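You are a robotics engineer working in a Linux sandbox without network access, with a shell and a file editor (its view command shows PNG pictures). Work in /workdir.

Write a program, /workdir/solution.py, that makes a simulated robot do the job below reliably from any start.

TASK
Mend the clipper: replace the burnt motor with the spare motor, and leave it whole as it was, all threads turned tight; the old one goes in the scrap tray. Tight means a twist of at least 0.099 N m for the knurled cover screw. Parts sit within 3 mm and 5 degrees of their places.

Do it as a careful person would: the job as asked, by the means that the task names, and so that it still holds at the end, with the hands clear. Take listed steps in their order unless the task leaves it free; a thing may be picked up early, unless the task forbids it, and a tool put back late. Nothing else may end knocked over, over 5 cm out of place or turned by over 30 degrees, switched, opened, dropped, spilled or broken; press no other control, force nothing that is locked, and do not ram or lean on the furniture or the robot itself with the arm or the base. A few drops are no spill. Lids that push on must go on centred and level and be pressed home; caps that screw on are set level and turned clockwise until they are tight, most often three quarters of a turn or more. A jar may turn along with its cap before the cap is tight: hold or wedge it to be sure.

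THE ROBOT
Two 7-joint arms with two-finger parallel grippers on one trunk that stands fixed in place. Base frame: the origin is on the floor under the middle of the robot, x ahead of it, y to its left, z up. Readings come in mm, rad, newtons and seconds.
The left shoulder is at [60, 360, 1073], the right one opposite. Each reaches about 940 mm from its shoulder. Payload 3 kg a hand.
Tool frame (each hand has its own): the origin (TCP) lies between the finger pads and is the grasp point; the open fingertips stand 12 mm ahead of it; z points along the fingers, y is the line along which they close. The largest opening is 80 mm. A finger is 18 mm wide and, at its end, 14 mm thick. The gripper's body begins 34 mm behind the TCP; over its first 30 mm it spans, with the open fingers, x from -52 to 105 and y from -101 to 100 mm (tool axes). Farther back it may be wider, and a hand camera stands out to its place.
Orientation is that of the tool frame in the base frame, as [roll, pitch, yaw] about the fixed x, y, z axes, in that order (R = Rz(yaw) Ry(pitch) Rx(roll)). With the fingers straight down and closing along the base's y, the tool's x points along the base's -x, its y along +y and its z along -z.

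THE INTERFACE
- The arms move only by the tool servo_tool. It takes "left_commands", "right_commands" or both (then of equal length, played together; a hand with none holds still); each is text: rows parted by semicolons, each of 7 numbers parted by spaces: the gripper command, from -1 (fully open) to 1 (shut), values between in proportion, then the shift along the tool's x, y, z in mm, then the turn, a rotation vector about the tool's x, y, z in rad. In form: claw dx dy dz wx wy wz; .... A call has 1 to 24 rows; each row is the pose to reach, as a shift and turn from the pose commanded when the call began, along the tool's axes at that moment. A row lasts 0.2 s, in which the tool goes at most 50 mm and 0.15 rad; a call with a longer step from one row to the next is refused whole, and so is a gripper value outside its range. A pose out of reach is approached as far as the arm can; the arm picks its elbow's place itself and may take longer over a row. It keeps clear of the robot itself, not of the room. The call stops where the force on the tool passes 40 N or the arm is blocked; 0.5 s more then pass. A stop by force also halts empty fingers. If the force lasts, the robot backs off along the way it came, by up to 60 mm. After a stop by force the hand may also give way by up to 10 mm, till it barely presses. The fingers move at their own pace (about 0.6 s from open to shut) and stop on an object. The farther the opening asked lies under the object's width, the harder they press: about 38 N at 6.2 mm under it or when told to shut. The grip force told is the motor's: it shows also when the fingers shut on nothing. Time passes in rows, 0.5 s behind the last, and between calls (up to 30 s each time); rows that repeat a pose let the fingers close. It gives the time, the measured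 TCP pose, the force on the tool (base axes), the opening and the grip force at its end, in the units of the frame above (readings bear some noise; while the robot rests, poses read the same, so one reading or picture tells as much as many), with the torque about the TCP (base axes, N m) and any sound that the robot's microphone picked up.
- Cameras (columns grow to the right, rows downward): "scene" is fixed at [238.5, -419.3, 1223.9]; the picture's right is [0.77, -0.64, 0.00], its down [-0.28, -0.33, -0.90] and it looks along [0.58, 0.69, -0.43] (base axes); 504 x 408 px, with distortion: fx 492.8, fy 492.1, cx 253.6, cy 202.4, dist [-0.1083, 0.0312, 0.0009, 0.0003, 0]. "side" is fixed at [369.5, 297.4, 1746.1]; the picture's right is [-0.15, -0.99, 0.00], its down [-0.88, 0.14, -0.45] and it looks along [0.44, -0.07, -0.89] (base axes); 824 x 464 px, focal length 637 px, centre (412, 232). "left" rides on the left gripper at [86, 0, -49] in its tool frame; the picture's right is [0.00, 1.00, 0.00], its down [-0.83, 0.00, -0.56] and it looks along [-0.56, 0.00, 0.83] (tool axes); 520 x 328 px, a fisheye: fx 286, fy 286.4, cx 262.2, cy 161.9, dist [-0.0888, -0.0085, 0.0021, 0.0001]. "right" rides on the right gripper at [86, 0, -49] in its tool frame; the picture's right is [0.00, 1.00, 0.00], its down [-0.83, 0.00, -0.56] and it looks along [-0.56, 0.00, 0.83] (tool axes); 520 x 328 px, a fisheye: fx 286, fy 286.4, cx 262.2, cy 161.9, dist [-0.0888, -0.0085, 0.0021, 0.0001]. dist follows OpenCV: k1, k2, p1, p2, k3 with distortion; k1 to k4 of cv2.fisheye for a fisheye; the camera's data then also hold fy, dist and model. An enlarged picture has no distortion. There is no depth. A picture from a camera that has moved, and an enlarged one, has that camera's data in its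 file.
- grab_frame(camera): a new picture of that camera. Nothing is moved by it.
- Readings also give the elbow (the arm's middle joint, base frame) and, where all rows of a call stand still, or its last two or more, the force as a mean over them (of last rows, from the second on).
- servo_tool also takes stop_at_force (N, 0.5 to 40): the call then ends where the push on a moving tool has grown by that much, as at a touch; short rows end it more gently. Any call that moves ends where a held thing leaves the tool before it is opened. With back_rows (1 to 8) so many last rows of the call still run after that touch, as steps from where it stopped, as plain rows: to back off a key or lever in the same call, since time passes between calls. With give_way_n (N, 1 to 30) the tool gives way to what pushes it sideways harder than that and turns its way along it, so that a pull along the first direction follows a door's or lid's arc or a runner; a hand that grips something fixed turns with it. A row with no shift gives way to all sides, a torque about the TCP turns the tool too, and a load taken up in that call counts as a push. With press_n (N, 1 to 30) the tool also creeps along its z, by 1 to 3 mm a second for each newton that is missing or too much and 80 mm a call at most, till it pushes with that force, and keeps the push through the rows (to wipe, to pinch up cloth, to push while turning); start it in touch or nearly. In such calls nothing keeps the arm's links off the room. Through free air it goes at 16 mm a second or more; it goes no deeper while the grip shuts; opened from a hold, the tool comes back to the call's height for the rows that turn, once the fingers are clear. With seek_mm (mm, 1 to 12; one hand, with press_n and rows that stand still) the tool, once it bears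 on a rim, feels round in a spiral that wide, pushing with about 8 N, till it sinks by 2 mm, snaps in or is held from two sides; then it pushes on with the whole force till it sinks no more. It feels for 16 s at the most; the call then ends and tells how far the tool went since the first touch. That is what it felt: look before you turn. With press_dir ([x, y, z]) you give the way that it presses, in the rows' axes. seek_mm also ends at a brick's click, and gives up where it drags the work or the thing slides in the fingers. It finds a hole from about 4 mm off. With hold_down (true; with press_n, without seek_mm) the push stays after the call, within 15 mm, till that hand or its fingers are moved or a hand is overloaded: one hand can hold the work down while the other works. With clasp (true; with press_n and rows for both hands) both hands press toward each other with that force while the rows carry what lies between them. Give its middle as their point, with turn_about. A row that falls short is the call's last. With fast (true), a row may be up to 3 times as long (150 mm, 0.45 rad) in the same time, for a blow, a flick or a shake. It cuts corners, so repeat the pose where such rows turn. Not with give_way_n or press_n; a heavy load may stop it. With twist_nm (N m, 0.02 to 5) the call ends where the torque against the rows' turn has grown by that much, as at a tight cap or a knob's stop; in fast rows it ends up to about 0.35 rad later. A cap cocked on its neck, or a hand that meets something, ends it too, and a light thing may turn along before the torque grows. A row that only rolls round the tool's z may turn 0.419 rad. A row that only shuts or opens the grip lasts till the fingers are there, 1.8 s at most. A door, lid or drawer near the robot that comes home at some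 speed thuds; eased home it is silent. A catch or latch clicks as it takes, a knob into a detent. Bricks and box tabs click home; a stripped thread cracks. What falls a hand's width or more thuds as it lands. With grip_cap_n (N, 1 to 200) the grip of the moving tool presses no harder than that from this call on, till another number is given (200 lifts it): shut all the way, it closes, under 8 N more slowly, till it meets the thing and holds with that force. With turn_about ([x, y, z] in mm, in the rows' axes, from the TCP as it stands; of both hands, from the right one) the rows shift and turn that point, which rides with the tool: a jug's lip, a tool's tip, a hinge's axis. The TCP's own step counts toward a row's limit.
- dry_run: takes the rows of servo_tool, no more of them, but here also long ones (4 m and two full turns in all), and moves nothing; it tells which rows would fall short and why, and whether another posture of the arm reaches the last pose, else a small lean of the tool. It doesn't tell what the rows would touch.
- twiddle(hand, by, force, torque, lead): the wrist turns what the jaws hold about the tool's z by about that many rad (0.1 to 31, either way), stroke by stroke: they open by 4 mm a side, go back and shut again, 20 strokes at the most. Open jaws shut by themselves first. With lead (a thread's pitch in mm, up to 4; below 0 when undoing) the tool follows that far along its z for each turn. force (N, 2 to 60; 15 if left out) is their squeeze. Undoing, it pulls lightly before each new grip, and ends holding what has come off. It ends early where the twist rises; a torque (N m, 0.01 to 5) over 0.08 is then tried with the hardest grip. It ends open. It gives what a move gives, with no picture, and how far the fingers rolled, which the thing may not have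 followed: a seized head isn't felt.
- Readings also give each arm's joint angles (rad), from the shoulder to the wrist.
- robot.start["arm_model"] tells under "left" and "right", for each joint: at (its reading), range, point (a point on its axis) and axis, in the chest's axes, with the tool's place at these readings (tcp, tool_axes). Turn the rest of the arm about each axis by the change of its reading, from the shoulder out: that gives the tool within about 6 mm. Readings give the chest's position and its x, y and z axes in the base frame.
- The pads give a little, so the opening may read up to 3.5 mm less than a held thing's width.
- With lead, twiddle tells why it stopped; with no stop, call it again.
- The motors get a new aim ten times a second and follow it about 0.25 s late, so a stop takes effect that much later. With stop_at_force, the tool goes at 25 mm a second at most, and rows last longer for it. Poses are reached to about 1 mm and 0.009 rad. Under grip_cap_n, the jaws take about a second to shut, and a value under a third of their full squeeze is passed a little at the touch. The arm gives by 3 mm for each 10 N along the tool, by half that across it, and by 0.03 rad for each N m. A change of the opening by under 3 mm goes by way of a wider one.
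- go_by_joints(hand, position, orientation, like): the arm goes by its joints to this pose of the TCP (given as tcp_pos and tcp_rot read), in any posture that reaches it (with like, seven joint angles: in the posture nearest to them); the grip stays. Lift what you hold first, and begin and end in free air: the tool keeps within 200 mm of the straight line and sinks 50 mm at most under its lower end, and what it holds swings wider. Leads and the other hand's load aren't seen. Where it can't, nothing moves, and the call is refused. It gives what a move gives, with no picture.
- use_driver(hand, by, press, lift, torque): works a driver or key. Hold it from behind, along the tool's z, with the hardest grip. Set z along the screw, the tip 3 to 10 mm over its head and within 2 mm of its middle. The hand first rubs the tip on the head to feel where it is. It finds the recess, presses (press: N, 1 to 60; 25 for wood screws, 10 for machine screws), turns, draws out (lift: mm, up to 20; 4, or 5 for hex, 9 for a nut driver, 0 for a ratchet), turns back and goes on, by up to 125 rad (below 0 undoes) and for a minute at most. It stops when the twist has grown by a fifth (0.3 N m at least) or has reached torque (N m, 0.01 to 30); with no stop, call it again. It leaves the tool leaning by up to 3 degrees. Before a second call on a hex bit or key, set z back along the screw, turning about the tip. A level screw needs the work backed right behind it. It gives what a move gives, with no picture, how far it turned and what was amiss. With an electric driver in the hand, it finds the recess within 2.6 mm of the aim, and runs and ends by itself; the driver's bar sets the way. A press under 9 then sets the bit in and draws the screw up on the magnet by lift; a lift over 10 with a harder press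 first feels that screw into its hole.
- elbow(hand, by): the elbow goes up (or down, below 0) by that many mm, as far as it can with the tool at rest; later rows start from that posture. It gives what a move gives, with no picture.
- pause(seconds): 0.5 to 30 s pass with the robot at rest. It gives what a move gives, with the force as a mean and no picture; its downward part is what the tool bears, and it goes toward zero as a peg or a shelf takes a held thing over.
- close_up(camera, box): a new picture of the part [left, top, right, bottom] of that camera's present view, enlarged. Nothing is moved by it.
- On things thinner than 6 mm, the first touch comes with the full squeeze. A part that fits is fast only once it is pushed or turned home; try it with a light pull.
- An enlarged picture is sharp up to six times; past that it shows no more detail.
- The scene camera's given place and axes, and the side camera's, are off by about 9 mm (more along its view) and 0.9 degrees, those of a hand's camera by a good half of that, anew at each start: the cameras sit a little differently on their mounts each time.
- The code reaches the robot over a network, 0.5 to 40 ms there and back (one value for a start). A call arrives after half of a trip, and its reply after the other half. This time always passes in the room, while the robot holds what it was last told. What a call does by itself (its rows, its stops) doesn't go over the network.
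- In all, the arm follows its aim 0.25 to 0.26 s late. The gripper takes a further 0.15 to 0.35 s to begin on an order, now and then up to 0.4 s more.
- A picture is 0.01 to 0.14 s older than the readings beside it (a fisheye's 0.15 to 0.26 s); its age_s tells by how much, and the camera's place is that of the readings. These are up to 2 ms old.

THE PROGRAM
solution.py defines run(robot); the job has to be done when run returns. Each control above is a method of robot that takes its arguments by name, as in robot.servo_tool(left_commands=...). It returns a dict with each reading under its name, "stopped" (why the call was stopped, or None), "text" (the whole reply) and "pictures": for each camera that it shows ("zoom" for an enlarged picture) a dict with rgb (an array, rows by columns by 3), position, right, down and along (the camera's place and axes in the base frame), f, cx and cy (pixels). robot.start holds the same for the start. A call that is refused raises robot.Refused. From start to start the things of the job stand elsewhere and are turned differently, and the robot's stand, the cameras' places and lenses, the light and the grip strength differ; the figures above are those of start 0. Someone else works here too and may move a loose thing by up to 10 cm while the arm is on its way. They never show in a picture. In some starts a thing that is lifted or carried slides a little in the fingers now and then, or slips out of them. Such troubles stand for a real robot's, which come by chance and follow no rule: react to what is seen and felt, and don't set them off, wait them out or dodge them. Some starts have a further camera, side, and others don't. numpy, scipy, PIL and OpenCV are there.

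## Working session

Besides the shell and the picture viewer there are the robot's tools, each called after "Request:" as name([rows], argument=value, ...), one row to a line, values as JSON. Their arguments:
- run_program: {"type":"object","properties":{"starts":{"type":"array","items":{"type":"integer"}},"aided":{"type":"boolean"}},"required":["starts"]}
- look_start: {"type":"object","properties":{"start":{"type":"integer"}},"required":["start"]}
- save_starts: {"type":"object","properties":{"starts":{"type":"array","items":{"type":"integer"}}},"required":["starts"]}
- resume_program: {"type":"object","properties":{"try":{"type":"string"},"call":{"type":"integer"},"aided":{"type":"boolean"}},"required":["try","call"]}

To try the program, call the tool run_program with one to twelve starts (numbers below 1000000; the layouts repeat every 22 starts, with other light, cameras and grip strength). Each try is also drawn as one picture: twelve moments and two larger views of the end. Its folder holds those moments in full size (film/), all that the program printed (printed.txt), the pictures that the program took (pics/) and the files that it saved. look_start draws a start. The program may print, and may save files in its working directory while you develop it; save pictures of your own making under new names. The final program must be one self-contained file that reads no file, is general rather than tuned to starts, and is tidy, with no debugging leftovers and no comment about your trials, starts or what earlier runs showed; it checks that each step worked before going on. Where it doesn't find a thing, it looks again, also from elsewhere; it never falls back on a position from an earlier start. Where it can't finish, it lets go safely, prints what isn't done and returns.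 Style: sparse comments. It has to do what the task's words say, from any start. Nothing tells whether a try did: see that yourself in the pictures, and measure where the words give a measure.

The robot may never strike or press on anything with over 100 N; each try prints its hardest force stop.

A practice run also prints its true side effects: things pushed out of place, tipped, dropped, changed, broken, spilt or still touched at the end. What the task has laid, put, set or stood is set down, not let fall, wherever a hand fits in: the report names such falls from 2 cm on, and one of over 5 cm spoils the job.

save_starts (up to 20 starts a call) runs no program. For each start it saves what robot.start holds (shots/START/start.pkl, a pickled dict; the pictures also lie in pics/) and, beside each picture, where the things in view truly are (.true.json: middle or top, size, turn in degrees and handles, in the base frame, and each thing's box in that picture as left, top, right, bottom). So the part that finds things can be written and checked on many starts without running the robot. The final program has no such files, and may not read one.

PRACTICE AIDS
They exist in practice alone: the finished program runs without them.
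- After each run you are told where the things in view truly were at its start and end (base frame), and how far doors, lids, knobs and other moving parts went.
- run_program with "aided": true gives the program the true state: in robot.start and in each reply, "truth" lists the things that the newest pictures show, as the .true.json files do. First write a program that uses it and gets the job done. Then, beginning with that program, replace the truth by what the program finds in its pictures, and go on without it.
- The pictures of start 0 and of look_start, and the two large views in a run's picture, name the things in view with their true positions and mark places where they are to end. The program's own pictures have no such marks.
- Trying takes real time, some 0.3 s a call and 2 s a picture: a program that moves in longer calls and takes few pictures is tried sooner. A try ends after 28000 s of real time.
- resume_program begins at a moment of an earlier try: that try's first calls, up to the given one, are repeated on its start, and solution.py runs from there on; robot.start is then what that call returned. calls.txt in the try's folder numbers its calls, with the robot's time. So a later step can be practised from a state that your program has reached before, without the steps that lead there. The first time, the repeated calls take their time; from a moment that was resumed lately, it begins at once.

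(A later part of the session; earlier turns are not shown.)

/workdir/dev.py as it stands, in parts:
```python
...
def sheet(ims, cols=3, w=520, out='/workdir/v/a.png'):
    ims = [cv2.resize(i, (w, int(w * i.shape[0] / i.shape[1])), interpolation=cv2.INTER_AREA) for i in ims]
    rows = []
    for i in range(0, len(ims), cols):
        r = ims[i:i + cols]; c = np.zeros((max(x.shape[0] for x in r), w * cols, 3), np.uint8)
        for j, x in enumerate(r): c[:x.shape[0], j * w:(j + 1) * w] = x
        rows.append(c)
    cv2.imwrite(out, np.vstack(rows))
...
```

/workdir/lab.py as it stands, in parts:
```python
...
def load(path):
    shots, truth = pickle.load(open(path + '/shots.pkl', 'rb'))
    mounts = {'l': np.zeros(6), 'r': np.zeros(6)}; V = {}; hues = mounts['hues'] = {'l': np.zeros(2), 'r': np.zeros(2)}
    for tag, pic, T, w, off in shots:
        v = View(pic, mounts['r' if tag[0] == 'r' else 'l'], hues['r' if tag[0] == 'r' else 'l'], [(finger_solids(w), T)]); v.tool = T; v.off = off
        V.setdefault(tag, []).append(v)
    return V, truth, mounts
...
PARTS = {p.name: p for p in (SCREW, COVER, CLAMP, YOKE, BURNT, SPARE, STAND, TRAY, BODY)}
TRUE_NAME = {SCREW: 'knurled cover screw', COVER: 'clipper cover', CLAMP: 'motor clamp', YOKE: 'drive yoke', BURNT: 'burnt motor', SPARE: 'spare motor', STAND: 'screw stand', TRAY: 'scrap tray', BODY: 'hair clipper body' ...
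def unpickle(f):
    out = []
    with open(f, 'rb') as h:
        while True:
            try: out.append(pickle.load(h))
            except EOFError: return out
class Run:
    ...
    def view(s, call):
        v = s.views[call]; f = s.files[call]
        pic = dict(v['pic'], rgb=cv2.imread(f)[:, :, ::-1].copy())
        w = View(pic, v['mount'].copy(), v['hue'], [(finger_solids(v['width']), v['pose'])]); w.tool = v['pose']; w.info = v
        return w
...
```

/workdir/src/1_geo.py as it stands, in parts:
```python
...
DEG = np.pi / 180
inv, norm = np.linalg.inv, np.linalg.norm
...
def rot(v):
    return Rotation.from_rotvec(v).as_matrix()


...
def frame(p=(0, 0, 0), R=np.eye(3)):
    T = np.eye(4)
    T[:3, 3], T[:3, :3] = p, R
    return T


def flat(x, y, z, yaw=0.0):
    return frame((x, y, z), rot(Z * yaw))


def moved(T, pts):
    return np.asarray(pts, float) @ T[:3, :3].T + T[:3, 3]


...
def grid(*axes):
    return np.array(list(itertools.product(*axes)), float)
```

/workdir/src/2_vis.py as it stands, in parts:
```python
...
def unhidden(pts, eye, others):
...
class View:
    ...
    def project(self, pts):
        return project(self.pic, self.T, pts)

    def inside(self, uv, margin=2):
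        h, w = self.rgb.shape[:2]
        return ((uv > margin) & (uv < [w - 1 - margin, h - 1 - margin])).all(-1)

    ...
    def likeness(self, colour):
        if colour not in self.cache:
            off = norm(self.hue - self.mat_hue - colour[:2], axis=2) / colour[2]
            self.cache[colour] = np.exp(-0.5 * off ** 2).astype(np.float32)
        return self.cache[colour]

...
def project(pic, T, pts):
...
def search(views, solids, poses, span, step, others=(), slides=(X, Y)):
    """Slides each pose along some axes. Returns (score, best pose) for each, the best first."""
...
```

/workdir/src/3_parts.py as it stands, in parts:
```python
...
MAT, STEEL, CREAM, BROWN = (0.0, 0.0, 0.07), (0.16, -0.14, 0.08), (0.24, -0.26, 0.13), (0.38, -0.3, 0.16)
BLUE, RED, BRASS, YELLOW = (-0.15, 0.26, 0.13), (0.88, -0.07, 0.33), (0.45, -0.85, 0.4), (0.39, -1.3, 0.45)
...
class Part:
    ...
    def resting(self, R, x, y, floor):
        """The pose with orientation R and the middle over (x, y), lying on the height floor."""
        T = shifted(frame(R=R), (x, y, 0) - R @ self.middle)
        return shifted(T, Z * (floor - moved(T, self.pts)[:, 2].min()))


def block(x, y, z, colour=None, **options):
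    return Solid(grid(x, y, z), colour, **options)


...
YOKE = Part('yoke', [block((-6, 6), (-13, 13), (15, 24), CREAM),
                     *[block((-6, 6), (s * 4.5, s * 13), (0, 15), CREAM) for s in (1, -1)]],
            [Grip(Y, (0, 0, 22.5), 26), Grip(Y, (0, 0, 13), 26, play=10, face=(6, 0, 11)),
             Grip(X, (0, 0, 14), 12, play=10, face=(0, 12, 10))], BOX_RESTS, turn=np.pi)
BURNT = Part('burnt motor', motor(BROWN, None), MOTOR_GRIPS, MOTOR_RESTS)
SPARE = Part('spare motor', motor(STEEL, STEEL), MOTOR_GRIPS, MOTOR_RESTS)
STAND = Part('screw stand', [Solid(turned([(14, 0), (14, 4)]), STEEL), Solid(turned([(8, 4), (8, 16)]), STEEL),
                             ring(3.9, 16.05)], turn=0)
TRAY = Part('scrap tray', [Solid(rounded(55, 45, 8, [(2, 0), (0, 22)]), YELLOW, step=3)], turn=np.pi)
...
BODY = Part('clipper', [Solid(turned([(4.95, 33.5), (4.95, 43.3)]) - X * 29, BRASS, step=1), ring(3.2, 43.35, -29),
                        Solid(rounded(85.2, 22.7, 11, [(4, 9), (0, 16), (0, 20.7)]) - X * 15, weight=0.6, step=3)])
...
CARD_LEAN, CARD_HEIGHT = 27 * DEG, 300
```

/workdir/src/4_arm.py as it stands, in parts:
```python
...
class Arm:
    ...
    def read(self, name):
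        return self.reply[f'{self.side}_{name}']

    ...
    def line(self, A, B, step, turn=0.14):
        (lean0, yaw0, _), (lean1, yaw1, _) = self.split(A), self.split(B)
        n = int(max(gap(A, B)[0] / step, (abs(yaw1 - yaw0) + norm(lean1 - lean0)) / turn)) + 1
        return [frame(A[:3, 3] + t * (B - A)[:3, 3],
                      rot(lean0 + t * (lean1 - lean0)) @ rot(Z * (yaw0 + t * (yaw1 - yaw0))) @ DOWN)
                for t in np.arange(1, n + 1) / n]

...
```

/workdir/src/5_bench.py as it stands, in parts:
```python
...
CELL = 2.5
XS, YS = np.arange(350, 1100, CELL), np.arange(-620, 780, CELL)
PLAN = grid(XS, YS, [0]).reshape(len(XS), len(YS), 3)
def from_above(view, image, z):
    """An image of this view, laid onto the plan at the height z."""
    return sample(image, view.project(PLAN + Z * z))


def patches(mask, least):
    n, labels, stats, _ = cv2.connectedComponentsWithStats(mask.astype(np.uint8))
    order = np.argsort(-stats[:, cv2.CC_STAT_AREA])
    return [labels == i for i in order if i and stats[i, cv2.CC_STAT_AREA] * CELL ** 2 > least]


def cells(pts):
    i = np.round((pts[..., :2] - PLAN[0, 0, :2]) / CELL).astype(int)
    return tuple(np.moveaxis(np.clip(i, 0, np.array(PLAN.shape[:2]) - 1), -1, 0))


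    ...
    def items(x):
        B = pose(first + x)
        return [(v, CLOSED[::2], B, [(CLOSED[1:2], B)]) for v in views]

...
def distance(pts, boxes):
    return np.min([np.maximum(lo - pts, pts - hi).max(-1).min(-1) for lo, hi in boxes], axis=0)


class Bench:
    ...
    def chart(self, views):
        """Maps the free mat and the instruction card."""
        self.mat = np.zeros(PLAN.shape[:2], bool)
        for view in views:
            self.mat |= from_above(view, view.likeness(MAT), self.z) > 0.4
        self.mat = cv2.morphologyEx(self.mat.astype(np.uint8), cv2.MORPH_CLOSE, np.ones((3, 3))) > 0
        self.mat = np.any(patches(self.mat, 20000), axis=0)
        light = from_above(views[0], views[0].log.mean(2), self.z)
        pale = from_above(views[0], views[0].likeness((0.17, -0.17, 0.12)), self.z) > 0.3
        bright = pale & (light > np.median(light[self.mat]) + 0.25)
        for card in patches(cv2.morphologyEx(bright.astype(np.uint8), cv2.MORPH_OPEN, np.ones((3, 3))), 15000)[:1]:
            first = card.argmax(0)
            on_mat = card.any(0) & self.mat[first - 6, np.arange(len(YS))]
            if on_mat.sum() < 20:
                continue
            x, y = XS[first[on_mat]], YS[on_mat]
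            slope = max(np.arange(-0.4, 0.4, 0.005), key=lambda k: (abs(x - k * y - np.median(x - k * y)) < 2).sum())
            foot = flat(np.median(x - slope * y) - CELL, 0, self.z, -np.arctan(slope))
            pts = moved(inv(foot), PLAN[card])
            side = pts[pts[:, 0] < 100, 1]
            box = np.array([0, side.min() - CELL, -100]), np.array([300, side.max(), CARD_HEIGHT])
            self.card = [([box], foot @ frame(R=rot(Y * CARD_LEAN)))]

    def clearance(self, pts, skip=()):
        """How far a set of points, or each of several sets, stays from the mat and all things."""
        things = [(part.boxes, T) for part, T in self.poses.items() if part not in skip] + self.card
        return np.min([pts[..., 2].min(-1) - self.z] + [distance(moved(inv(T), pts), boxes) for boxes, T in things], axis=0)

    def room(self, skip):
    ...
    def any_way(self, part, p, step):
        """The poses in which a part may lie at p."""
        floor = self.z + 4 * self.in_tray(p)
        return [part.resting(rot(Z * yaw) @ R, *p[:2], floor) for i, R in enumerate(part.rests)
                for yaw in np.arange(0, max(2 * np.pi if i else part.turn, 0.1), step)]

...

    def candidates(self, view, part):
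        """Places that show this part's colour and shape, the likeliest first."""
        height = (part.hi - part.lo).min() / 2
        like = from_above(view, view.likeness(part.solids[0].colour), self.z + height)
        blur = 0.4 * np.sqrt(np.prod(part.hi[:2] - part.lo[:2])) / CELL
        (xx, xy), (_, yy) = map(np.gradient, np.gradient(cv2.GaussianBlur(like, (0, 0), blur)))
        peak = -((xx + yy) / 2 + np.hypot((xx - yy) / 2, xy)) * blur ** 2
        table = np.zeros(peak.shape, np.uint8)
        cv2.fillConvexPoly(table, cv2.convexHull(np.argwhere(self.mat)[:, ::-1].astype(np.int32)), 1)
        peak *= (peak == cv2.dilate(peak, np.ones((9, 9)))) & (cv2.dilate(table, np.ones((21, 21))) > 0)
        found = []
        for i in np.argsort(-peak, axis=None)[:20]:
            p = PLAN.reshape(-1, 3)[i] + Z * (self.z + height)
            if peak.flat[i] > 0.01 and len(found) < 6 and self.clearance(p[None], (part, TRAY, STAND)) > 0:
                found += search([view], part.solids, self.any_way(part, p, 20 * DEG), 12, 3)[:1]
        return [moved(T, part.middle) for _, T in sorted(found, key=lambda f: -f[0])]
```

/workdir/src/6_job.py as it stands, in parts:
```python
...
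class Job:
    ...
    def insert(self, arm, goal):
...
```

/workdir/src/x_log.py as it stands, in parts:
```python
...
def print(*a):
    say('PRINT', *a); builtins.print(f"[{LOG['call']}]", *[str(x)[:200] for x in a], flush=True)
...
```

View /workdir/v/a.png

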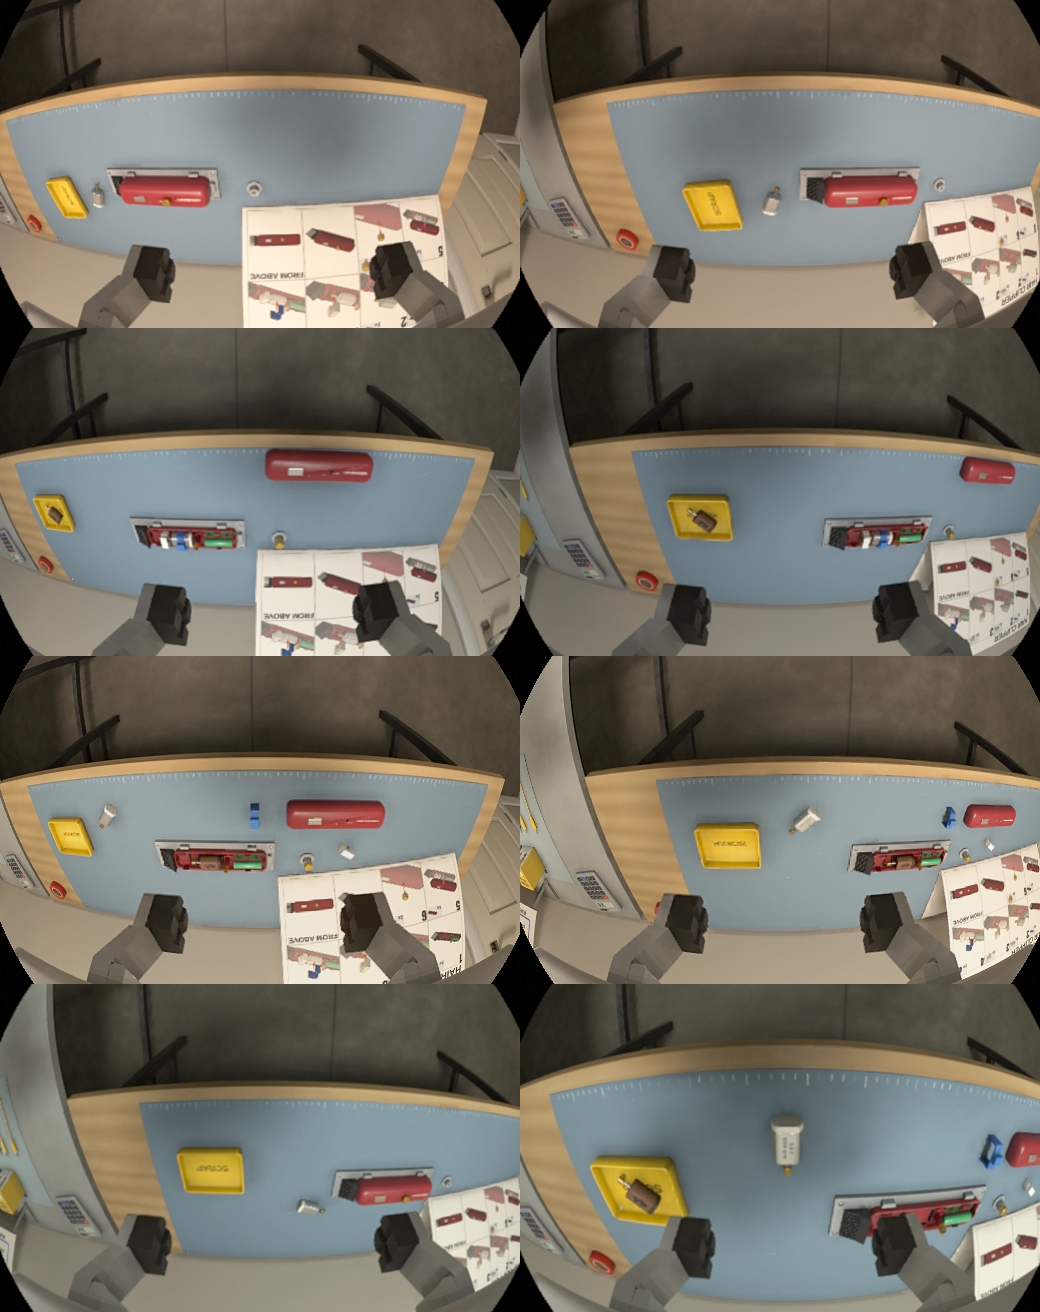

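```bash
cd /workdir; mkdir -p old/src_ctx4; cp src/*.py old/src_ctx4/; cat > /tmp/t2.py <<'E'
from lab import *
R=Run(29,3); ims=[]
for s,c in ((3,4),(19,270)):
    R=Run(29,s); v=R.view(c)
    pts=PLAN[::2,::2].reshape(-1,3)+Z*752
    hid=~unhidden(pts,v.eye,v.hidden_by)
    im=v.rgb[:,:,::-1].copy()
    uv=v.project(pts[hid])
    for u in uv[v.inside(uv)]: cv2.circle(im,(int(u[0]),int(u[1])),1,(0,255,0),-1)
    ims.append(im); print(v.info['width'])
sheet(ims,2,520)
E
./py /tmp/t2.py
```

```text
79.8
60.5
```

View /workdir/v/a.png

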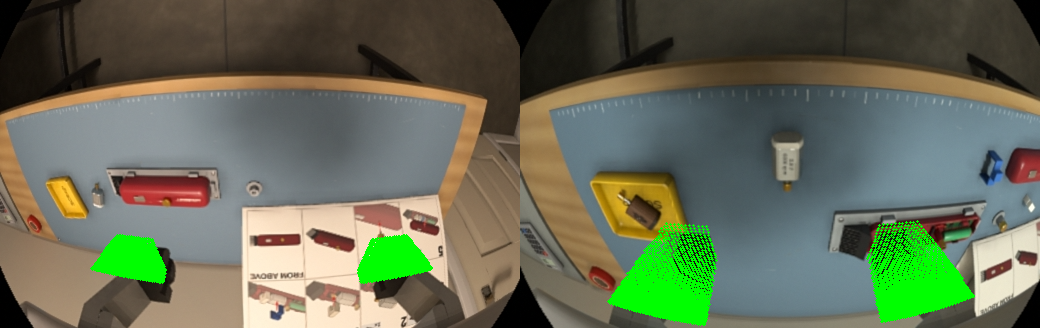

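```bash
cd /workdir; python3 - <<'E'
import re
s=open('src/5_bench.py').read()
a=s.index('    def candidates(self, view, part):')
s=s[:a]+'''    def candidates(self, view, part):
        """(score, middle) of the places that show this part's colour and shape, the likeliest first."""
        height = (part.hi - part.lo).min() / 2
        like = from_above(view, view.likeness(part.solids[0].colour), self.z + height)
        blur = 0.4 * np.sqrt(np.prod(part.hi[:2] - part.lo[:2])) / CELL
        (xx, xy), (_, yy) = map(np.gradient, np.gradient(cv2.GaussianBlur(like, (0, 0), blur)))
        peak = -((xx + yy) / 2 + np.hypot((xx - yy) / 2, xy)) * blur ** 2
        table = np.zeros(peak.shape, np.uint8)
        cv2.fillConvexPoly(table, cv2.convexHull(np.argwhere(self.mat)[:, ::-1].astype(np.int32)), 1)
        peak *= (peak == cv2.dilate(peak, np.ones((9, 9)))) & (cv2.dilate(table, np.ones((21, 21))) > 0)
        found, span = [], max(12, part.size / 4)
        for i in np.argsort(-peak, axis=None)[:30]:
            p = PLAN.reshape(-1, 3)[i] + Z * (self.z + height)
            if (peak.flat[i] > 0.005 and len(found) < 8 and self.clearance(p[None], (part, TRAY, STAND)) > 0
                    and unhidden(p + grid((-8, 8), (-8, 8), (0,)), view.eye, view.hidden_by).all()):
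                score, T = search([view], part.solids, self.any_way(part, p, 15 * DEG), span, span / 6)[0]
                found.append((score, moved(T, part.middle), peak.flat[i]))
        return sorted(found, key=lambda f: -f[0])


'''
open('src/5_bench.py','w').write(s)
E
cat > /tmp/t3.py <<'E'
from lab import *
import multiprocessing as mp
def one(s):
    out=[]
    R=Run(29,s); cs=[c for c in R.views if not R.files[c].endswith('zoom.png') and R.views[c]['side']=='left']
    z,P,card,mat=pickle.load(open(R.dir+'/bench.pkl','rb')) if os.path.exists(R.dir+'/bench.pkl') else (None,)*4
    F=unpickle(R.dir+'/finds.pkl')
    last=[v for v in R.views.values() if v['side']=='left'][-1]
    for c in cs:
        v=R.view(c); v.mount=last['mount']; v.mat_hue=last['hue']
        b=Bench(); f=next((f for f in F if f['calls'][0]>c),F[-1]); b.z=f['z']; b.poses={PARTS[k]:T for k,T in f['poses'].items()}
        V=[R.view(4),R.view(7)]
        for w in V: w.mount=last['mount']; w.mat_hue=last['hue']
        b.chart(V)
        for part in ((SPARE,STAND,TRAY) if c<30 else PARTS.values()):
            t=R.views[c]['truth'].get(TRUE_NAME[part])
            if part is STAND: p=moved(b.poses[BODY],(-175,10,8))
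            elif not t or part is BODY: continue
            else: p=np.array(t.get('centre',t.get('top')))
            if abs(moved(inv(b.poses[BODY]),p)[:2]/(115,34)).max()<1: continue
            keep=b.poses.pop(part,None); t0=time.time()
            C=b.candidates(v,part)
            if keep is not None: b.poses[part]=keep
            d=[norm((q-p)[:2]) for _,q,_ in C]; k=next((i for i,x in enumerate(d) if x<30),None)
            false=[f'{a:.2f}/{pk:.3f}' for (a,q,pk),x in zip(C,d) if x>=30][:2]
            out.append(f"{s} {c} {part.name:11s} rank {k} "+(f"{C[k][0]:.2f}/{C[k][2]:.3f} off {d[k]:.0f}" if k is not None else f'uv {v.project(p).round()}')+f" false {' '.join(false)} {time.time()-t0:.0f}s")
    return out
with mp.Pool(2) as pool:
    rows=sum(pool.map(one,[0,1,3,4,6,7,8,9,10,16,17,19]),[])
open('/tmp/cands.txt','w').write('\n'.join(rows))
print(len(rows)); print('\n'.join(r for r in rows if 'rank 0' not in r))
E
OMP_NUM_THREADS=1 ./py /tmp/t3.py
```

```text
160
1 230 screw       rank 1 0.71/0.161 off 20 false 0.88/0.136 0.57/0.079 4s
1 230 yoke        rank 3 0.46/0.062 off 4 false 0.71/0.104 0.66/0.069 7s
1 255 yoke        rank 6 0.37/0.074 off 2 false 0.49/0.080 0.46/0.087 12s
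1 271 yoke        rank None uv [469. 188.] false 0.64/0.103 0.54/0.133 10s
1 288 yoke        rank 2 0.43/0.054 off 3 false 0.48/0.126 0.45/0.084 12s
1 297 yoke        rank 5 0.35/0.059 off 1 false 0.53/0.099 0.49/0.140 12s
3 7 spare motor rank 1 0.50/0.212 off 7 false 0.61/0.084 0.34/0.161 15s
3 7 screw stand rank 1 0.51/0.201 off 1 false 0.53/0.112 0.46/0.178 0s
3 79 spare motor rank 1 0.47/0.223 off 4 false 0.63/0.085 0.35/0.169 13s
3 103 spare motor rank 1 0.41/0.199 off 7 false 0.47/0.240 0.36/0.170 10s
4 242 cover       rank None uv [510.  28.] false 0.82/0.127 0.40/0.009 2s
4 242 yoke        rank None uv [534. 103.] false 0.68/0.112 0.48/0.111 8s
4 242 spare motor rank 1 0.47/0.130 off 1 false 0.50/0.101 0.37/0.178 12s
4 242 scrap tray  rank None uv [83. 45.] false 0.30/0.020 0.17/0.009 0s
6 7 spare motor rank 1 0.52/0.208 off 6 false 0.69/0.069 0.36/0.155 15s
7 4 spare motor rank 1 0.46/0.247 off 3 false 0.48/0.035 0.42/0.144 15s
7 7 spare motor rank 1 0.50/0.187 off 4 false 0.60/0.085 0.40/0.126 12s
7 7 screw stand rank 1 0.55/0.171 off 1 false 0.55/0.115 0.36/0.135 0s
8 7 spare motor rank 2 0.45/0.233 off 4 false 0.58/0.094 0.46/0.179 16s
9 4 spare motor rank 1 0.50/0.227 off 3 false 0.53/0.040 0.42/0.139 16s
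9 7 spare motor rank 1 0.49/0.222 off 3 false 0.60/0.094 0.38/0.123 15s
9 355 screw       rank 2 0.68/0.152 off 24 false 0.89/0.060 0.85/0.030 3s
9 355 burnt motor rank None uv [-17. 190.] false 0.65/0.127 0.57/0.022 14s
9 355 scrap tray  rank None uv [-15. 188.] false 0.25/0.020 0.21/0.016 1s
9 395 screw       rank None uv [430. 205.] false 0.78/0.106 0.53/0.112 5s
9 395 burnt motor rank 1 0.55/0.186 off 2 false 0.70/0.077 0.54/0.064 11s
9 395 scrap tray  rank None uv [180. 189.] false 0.29/0.027 0.14/0.007 0s
9 398 scrap tray  rank None uv [ 48. 107.] false 0.14/0.008 0s
9 401 screw stand rank 1 0.55/0.213 off 5 false 0.57/0.054 0.41/0.093 0s
9 401 scrap tray  rank None uv [219. 247.] false 0.14/0.008 0s
16 7 spare motor rank 1 0.49/0.173 off 1 false 0.60/0.111 0.39/0.066 12s
17 7 spare motor rank 1 0.45/0.191 off 1 false 0.61/0.096 0.41/0.064 15s
17 7 screw stand rank 1 0.44/0.153 off 0 false 0.46/0.149 0.39/0.069 0s
19 270 screw       rank None uv [481. 223.] false 0.81/0.071 0.50/0.073 6s
19 270 yoke        rank None uv [508. 203.] false 0.66/0.061 0.54/0.114 9s
```

```bash
cd /workdir; cat > /tmp/t4.py <<'E'
from lab import *
ims=[]
for s,c,part in ((3,7,SPARE),(8,7,SPARE),(1,255,YOKE),(9,395,BURNT)):
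    R=Run(29,s);F=unpickle(R.dir+'/finds.pkl')
    last=[v for v in R.views.values() if v['side']=='left'][-1]
    v=R.view(c); v.mount=last['mount']; v.mat_hue=last['hue']
    b=Bench(); f=next((f for f in F if f['calls'][0]>c),F[-1]); b.z=f['z']; b.poses={PARTS[k]:T for k,T in f['poses'].items()}
    V=[R.view(4),R.view(7)]
    for w in V: w.mount=last['mount']; w.mat_hue=last['hue']
    b.chart(V); b.poses.pop(part,None)
    im=cv2.resize(v.rgb[:,:,::-1],None,fx=2,fy=2)
    uv=v.project(PLAN[cv2.morphologyEx(b.mat.astype(np.uint8),cv2.MORPH_GRADIENT,np.ones((2,2)))>0]+Z*b.z)*2
    for u in uv: cv2.circle(im,(int(u[0]),int(u[1])),0,(255,0,255),-1)
    for sc,q,pk in b.candidates(v,part):
        u=(v.project(q)*2).astype(int); cv2.circle(im,tuple(map(int,u)),12,(0,255,0),1); cv2.putText(im,f'{sc:.2f}/{pk:.2f}',(int(u[0])-30,int(u[1])-15),0,0.55,(0,0,255),2)
    ims.append(im[120:])
sheet(ims,2,760)
E
./py /tmp/t4.py
```

```text
(no output)
```

View /workdir/v/a.png

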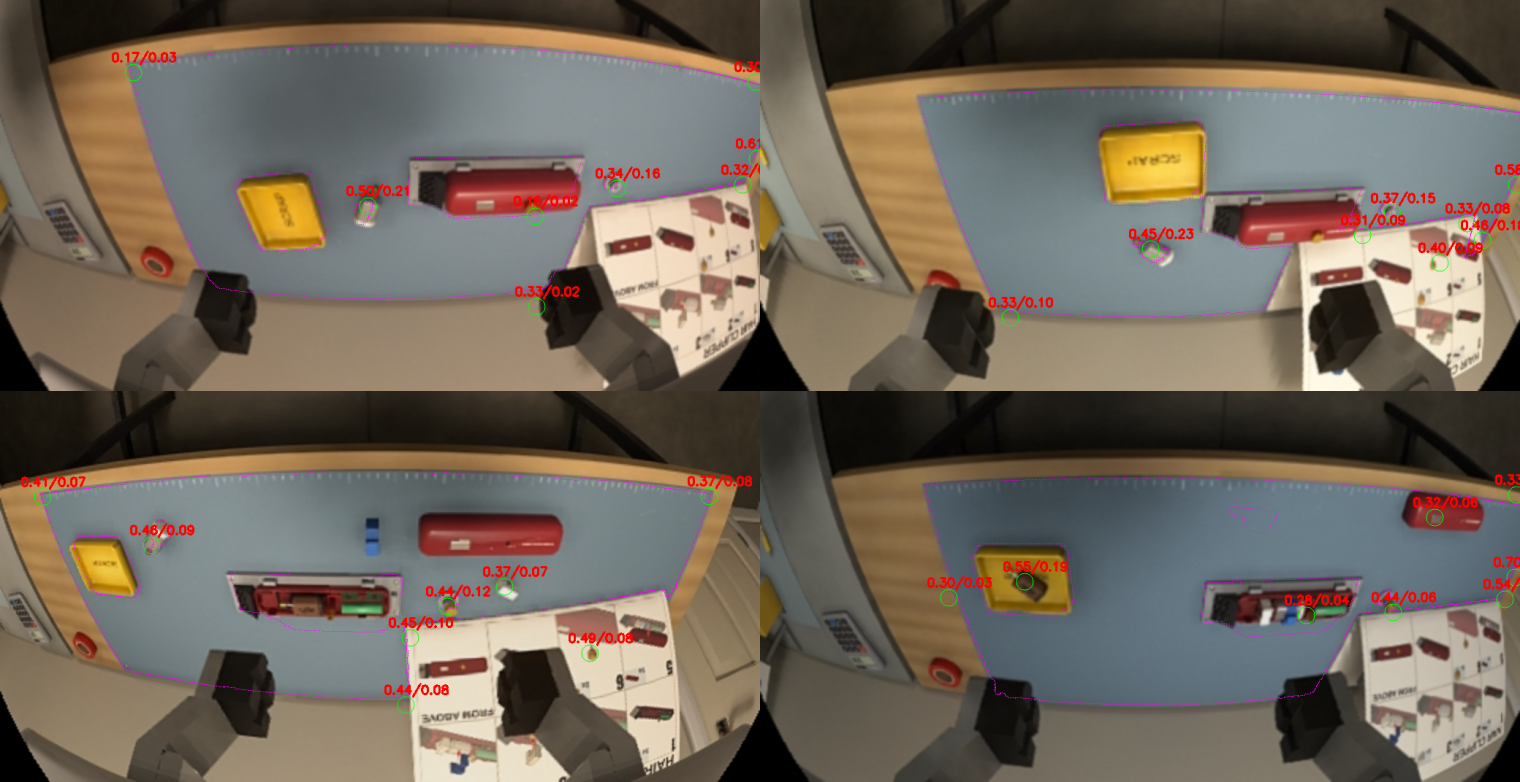

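```bash
cd /workdir; python3 - <<'E'
s=open('src/5_bench.py').read()
a=s.index('    def candidates(self, view, part):')
s=s[:a]+'''    def in_sight(self, view, z):
        """The cells of the plan in which this view shows bare mat or tray, as far as is known."""
        table = np.zeros(self.mat.shape, np.uint8)
        cv2.fillConvexPoly(table, cv2.convexHull(np.argwhere(self.mat)[:, ::-1].astype(np.int32)), 1)
        seen = (table > 0) & view.inside(view.project(PLAN + Z * z))
        things = [([block(*zip(lo, hi), weight=0) for lo, hi in boxes], T) for boxes, T in self.things([TRAY])]
        seen[seen] = unhidden(PLAN[seen] + Z * z, view.eye, things + view.hidden_by)
        return cv2.erode(seen.astype(np.uint8), np.ones((3, 3))) > 0

    def candidates(self, view, part):
        """Places that show this part's colour and shape, the likeliest first."""
        z = self.z + (part.hi - part.lo).min() / 2
        like = from_above(view, view.likeness(part.solids[0].colour), z) * self.in_sight(view, z)
        blur = 0.4 * np.sqrt(np.prod(part.hi[:2] - part.lo[:2])) / CELL
        (xx, xy), (_, yy) = map(np.gradient, np.gradient(cv2.GaussianBlur(like, (0, 0), blur)))
        peak = -((xx + yy) / 2 + np.hypot((xx - yy) / 2, xy)) * blur ** 2
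        found = []
        while len(found) < 3 and peak.max() > 0.015:
            p, strength = PLAN.reshape(-1, 3)[peak.argmax()], peak.max()
            for _ in range(3):
                near = norm(PLAN - p, axis=2) < part.size / 2 + 10
                p = np.average(PLAN[near], 0, like[near] + 1e-6)
            peak[near] = peak.flat[peak.argmax()] = 0
            poses = [part.resting(rot(Z * yaw), *p[:2], self.z) for yaw in np.arange(0, max(part.turn, 0.1), 0.26)]
            found.append((strength * search([view], part.solids, poses, 12, 3)[0][0], p + Z * z, strength))
        return sorted(found, key=lambda f: -f[0])


'''
s=s.replace('''    def clearance(self, pts, skip=()):
        """How far a set of points, or each of several sets, stays from the mat and all things."""
        things = [(part.boxes, T) for part, T in self.poses.items() if part not in skip] + self.card
        return np.min([pts[..., 2].min(-1) - self.z] + [distance(moved(inv(T), pts), boxes) for boxes, T in things], axis=0)
''','''    def things(self, skip):
        return [(part.boxes, T) for part, T in self.poses.items() if part not in skip] + self.card

    def clearance(self, pts, skip=()):
        """How far a set of points, or each of several sets, stays from the mat and all things."""
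        gaps = [distance(moved(inv(T), pts), boxes) for boxes, T in self.things(skip)]
        return np.min([pts[..., 2].min(-1) - self.z, *gaps], axis=0)
''')
open('src/5_bench.py','w').write(s)
E
sed -i 's/{a:.2f}/{a:.3f}/; s/{C\[k\]\[0\]:.2f}/{C[k][0]:.3f}/' /tmp/t3.py; OMP_NUM_THREADS=1 ./py /tmp/t3.py; awk '/rank 0/' /tmp/cands.txt | awk '{for(i=1;i<=NF;i++) if($i=="off") {k=$3; n[k]++; if($(i+1)>m[k]) m[k]=$(i+1); split($(i-1),a,"/"); if(!(k in lo)||a[2]<lo[k]) lo[k]=a[2]}} END{for(k in n) print k,n[k],"maxoff",m[k],"least peak",lo[k]}'
```

```text
160
1 4 spare motor rank None uv [105. 163.] false 0.057/0.172 0.052/0.142 2s
1 230 yoke        rank None uv [477. 148.] false 0.029/0.090 0.021/0.085 1s
1 271 screw       rank None uv [446. 200.] false 0.066/0.133 0.046/0.092 1s
1 271 yoke        rank None uv [469. 188.] false 0.028/0.071 0.023/0.085 1s
1 288 screw       rank None uv [274. 250.] false 0.059/0.142 0.051/0.092 1s
1 288 yoke        rank 1 0.021/0.053 off 2 false 0.026/0.088 0.020/0.064 2s
1 297 screw       rank None uv [464. 137.] false 0.051/0.120 0.041/0.106 1s
4 242 cover       rank None uv [510.  28.] false 0.067/0.125 0.003/0.015 1s
4 242 yoke        rank None uv [534. 103.] false 0.072/0.157 0.050/0.109 1s
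6 7 screw stand rank 1 0.083/0.177 off 7 false 0.097/0.184 0.051/0.152 1s
9 355 burnt motor rank None uv [-17. 190.] false 0.056/0.113 0.046/0.093 2s
9 355 scrap tray  rank None uv [-15. 188.] false 0.003/0.016 1s
9 395 screw       rank None uv [430. 205.] false 0.079/0.152 0.048/0.103 1s
9 398 screw       rank None uv [255. 248.] false 0.059/0.142 0.049/0.110 1s
9 401 screw stand rank 1 0.086/0.154 off 9 false 0.091/0.196 0.045/0.143 1s
19 270 screw       rank None uv [481. 223.] false 0.059/0.144 0.050/0.123 1s
19 270 cover       rank None uv [519. 167.] false 0.116/0.202 1s
19 270 yoke        rank None uv [508. 203.] false 0.077/0.168 0.052/0.129 1s
scrap 39 maxoff 25 least peak 0.126
yoke 2 maxoff 1 least peak 0.059
clamp 7 maxoff 27 least peak 0.101
cover 10 maxoff 13 least peak 0.099
screw 44 maxoff 30 least peak 0.132
spare 34 maxoff 20 least peak 0.131
burnt 6 maxoff 14 least peak 0.178
```

```bash
cd /workdir; cat > /tmp/t4.py <<'E'
from lab import *
ims=[]
for s,c,part in ((1,4,SPARE),(1,230,YOKE),(1,288,YOKE),(6,7,STAND)):
    R=Run(29,s);F=unpickle(R.dir+'/finds.pkl')
    last=[v for v in R.views.values() if v['side']=='left'][-1]
    v=R.view(c); v.mount=last['mount']; v.mat_hue=last['hue']
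    b=Bench(); f=next((f for f in F if f['calls'][0]>c),F[-1]); b.z=f['z']; b.poses={PARTS[k]:T for k,T in f['poses'].items()}
    V=[R.view(4),R.view(7)]
    for w in V: w.mount=last['mount']; w.mat_hue=last['hue']
    b.chart(V); b.poses.pop(part,None)
    z=b.z+8
    im=from_above(v,v.rgb[:,:,::-1].copy(),z); seen=b.in_sight(v,z)
    im[~seen]=im[~seen]//2
    like=from_above(v,v.likeness(part.solids[0].colour),z)*seen
    im[...,1]=np.maximum(im[...,1],255*like)
    im=cv2.resize(im,None,fx=2,fy=2)
    for sc,q,pk in b.candidates(v,part):
        u=[int(2*k) for k in cells(q)[::-1]]; cv2.circle(im,tuple(u),22,(0,0,255),1); cv2.putText(im,f'{sc:.2f}/{pk:.2f}',(int(u[0])-30,int(u[1])-25),0,0.55,(0,0,255),2)
    ims.append(im[100:560])
sheet(ims,2,700)
E
./py /tmp/t4.py
```

```text
(no output)
```

View /workdir/v/a.png

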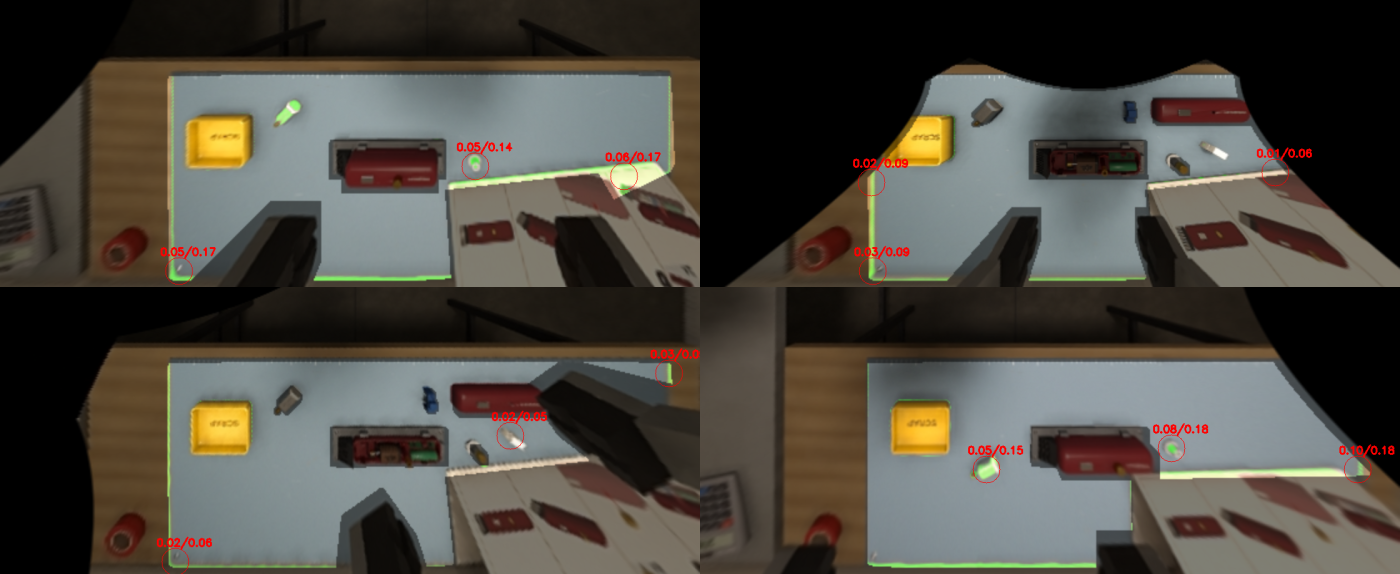

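```bash
cd /workdir; cat > /tmp/t5.py <<'E'
from lab import *
ims=[]
for s in (0,1,3,4,6,7,8,9,10,16,17,19):
    R=Run(29,s);F=unpickle(R.dir+'/finds.pkl')
    last=[v for v in R.views.values() if v['side']=='left'][-1]
    b=Bench(); f=F[0]; b.z=f['z']; b.poses={PARTS[k]:T for k,T in f['poses'].items()}
    V=[R.view(4),R.view(7)]
    for w in V: w.mount=last['mount']; w.mat_hue=last['hue']
    b.chart(V); v=V[0]
    im=from_above(v,v.rgb[:,:,::-1].copy(),b.z)
    (box,),C=b.card[0]
    e=moved(C,[[0,box[0][1],0],[0,box[1][1],0]]); print(s,(e-b.poses[BODY][:3,3])[:,:2].round().ravel(), round(norm(e[0]-e[1])))
    i=cells(e); cv2.line(im,(int(i[1][0]),int(i[0][0])),(int(i[1][1]),int(i[0][1])),(0,255,0),1)
    ims.append(im[60:270,230:])
sheet(ims,4,330)
E
./py /tmp/t5.py
```

```text
0 [ 62.  95.  64. 573.] 478
1 [ 62. 116.  29. 418.] 304
3 [ 61. 138.  49. 641.] 503
4 [ 65.  66.  52. 571.] 505
6 [ 68.  89.  60. 582.] 493
7 [ 58. 135.  -8. 622.] 492
8 [ 57.   9.  63. 399.] 390
9 [ 45. 132.  63. 522.] 391
10 [ 63. 146.  73. 660.] 513
16 [ 54. 293.  57. 621.] 328
17 [ 56. 134.  59. 364.] 230
19 [ 61. 131.  34. 618.] 487
```

View /workdir/v/a.png

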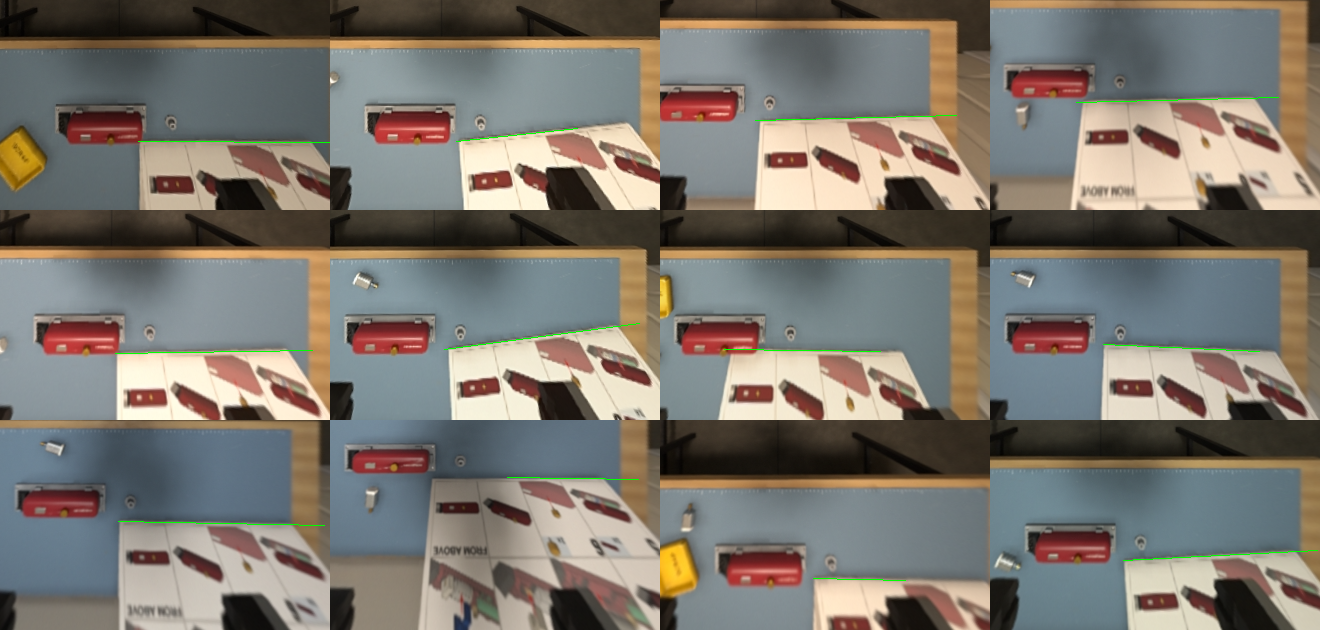

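```bash
cd /workdir; python3 - <<'E'
s=open('src/5_bench.py').read()
a=s.index("        light = from_above(views[0]"); b=s.index("    def things(self")
s=s[:a]+'''        self.card, view = [], views[0]
        covered = self.in_sight(view) & (from_above(view, view.likeness(MAT) + view.likeness(YELLOW), self.z) < 0.4)
        card = sum(patches(cv2.morphologyEx(covered.astype(np.uint8), cv2.MORPH_OPEN, np.ones((5, 5))), 4000),
                   np.zeros(self.mat.shape)) > 0
        first = card.argmax(0)
        on_mat = card.any(0) & self.mat[first - 6, np.arange(len(YS))]
        if on_mat.sum() > 40:
            x, y = XS[first[on_mat]], YS[on_mat]
            slope = max(np.arange(-0.4, 0.4, 0.005), key=lambda k: (abs(x - k * y - np.median(x - k * y)) < 2).sum())
            foot = flat(np.median(x - slope * y) - CELL, 0, self.z, -np.arctan(slope))
            pts = moved(inv(foot), PLAN[card])
            side = pts[abs(pts[:, 0] - 40) < 50, 1]
            box = np.array([0, side.min() - 2 * CELL, -100]), np.array([300, side.max() + 2 * CELL, CARD_HEIGHT])
            self.card = [([box], foot @ frame(R=rot(Y * CARD_LEAN)))]

'''+s[b:]
s=s.replace('''    def in_sight(self, view, z):''','''    def in_sight(self, view):''').replace("view.inside(view.project(PLAN + Z * z))","view.inside(view.project(PLAN + Z * self.z))").replace("unhidden(PLAN[seen] + Z * z,","unhidden(PLAN[seen] + Z * self.z,")
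s=s.replace('''        z = self.z + (part.hi - part.lo).min() / 2
        like = from_above(view, view.likeness(part.solids[0].colour), z) * self.in_sight(view, z)
''','''        like = from_above(view, view.likeness(part.solids[0].colour), self.z) * self.in_sight(view)
''').replace('''            poses = [part.resting(rot(Z * yaw), *p[:2], self.z) for yaw in np.arange(0, max(part.turn, 0.1), 0.26)]
            found.append((strength * search([view], part.solids, poses, 12, 3)[0][0], p + Z * z, strength))
''','''            ray = view.eye - p - Z * self.z
            p = p + Z * self.z + ray / ray[2] * part.middle[2]
            poses = [part.resting(rot(Z * yaw), *p[:2], self.z) for yaw in np.arange(0, max(part.turn, 0.1), 0.26)]
            found.append((strength * search([view], part.solids, poses, 12, 3)[0][0], p, strength))
''')
open('src/5_bench.py','w').write(s)
E
./py /tmp/t5.py; OMP_NUM_THREADS=1 python3 - <<'E'
import sys; sys.path.insert(0,'/workdir'); exec(open('/tmp/t3.py').read())
E
awk '/rank 0/' /tmp/cands.txt | awk '{for(i=1;i<=NF;i++) if($i=="off") {k=$3 $4; n[k]++; if($(i+1)>m[k]) m[k]=$(i+1); split($(i-1),a,"/"); if(!(k in lo)||a[2]<lo[k]) lo[k]=a[2]}} END{for(k in n) print k,n[k],"maxoff",m[k],"least peak",lo[k]}'
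```

```text
0 [ 54.  93.  56. 555.] 463
1 [ 56. 112.   9. 554.] 444
3 [ 57. 137.  43. 533.] 396
4 [ 56.  64.  47. 554.] 491
6 [ 62.  84.  48. 552.] 468
7 [ 52. 133.  -5. 540.] 411
8 [ 49.   9.  59. 504.] 495
9 [ 39. 128.  55. 548.] 421
10 [ 56. 141.  62. 538.] 397
16 [ 52.  90.  49. 555.] 465
17 [ 46. 129.  54. 539.] 410
19 [ 55. 126.  30. 542.] 417
160
4 242 cover       rank None uv [510.  28.] false 0.070/0.125 1s
4 242 yoke        rank None uv [534. 103.] false 0.074/0.158 0.051/0.111 1s
9 355 screw       rank None uv [226. 249.] false 0.009/0.021 0.008/0.025 1s
9 355 burnt motor rank None uv [-17. 190.] false 0.026/0.073 0.018/0.030 2s
9 355 scrap tray  rank None uv [-15. 188.] false  1s
9 380 screw       rank None uv [279. 214.] false 0.049/0.123 0.046/0.111 1s
9 380 scrap tray  rank 2 0.014/0.017 off 9 false 0.097/0.136 0.065/0.096 1s
9 398 screw       rank None uv [255. 248.] false 0.050/0.113 0.041/0.100 1s
9 401 screw       rank None uv [449. 153.] false 0.046/0.103 0.041/0.122 1s
9 401 screw stand rank 1 0.082/0.148 off 10 false 0.092/0.206 0.009/0.047 1s
19 270 cover       rank None uv [519. 167.] false 0.119/0.207 1s
19 270 yoke        rank None uv [508. 203.] false 0.076/0.172 0.048/0.108 1s
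scraptray 38 maxoff 25 least peak 0.106
screwstand 39 maxoff 11 least peak 0.149
burntmotor 6 maxoff 14 least peak 0.183
sparemotor 35 maxoff 20 least peak 0.126
screwrank 8 maxoff 29 least peak 0.112
coverrank 10 maxoff 16 least peak 0.107
clamprank 7 maxoff 14 least peak 0.104
yokerank 5 maxoff 11 least peak 0.034
```

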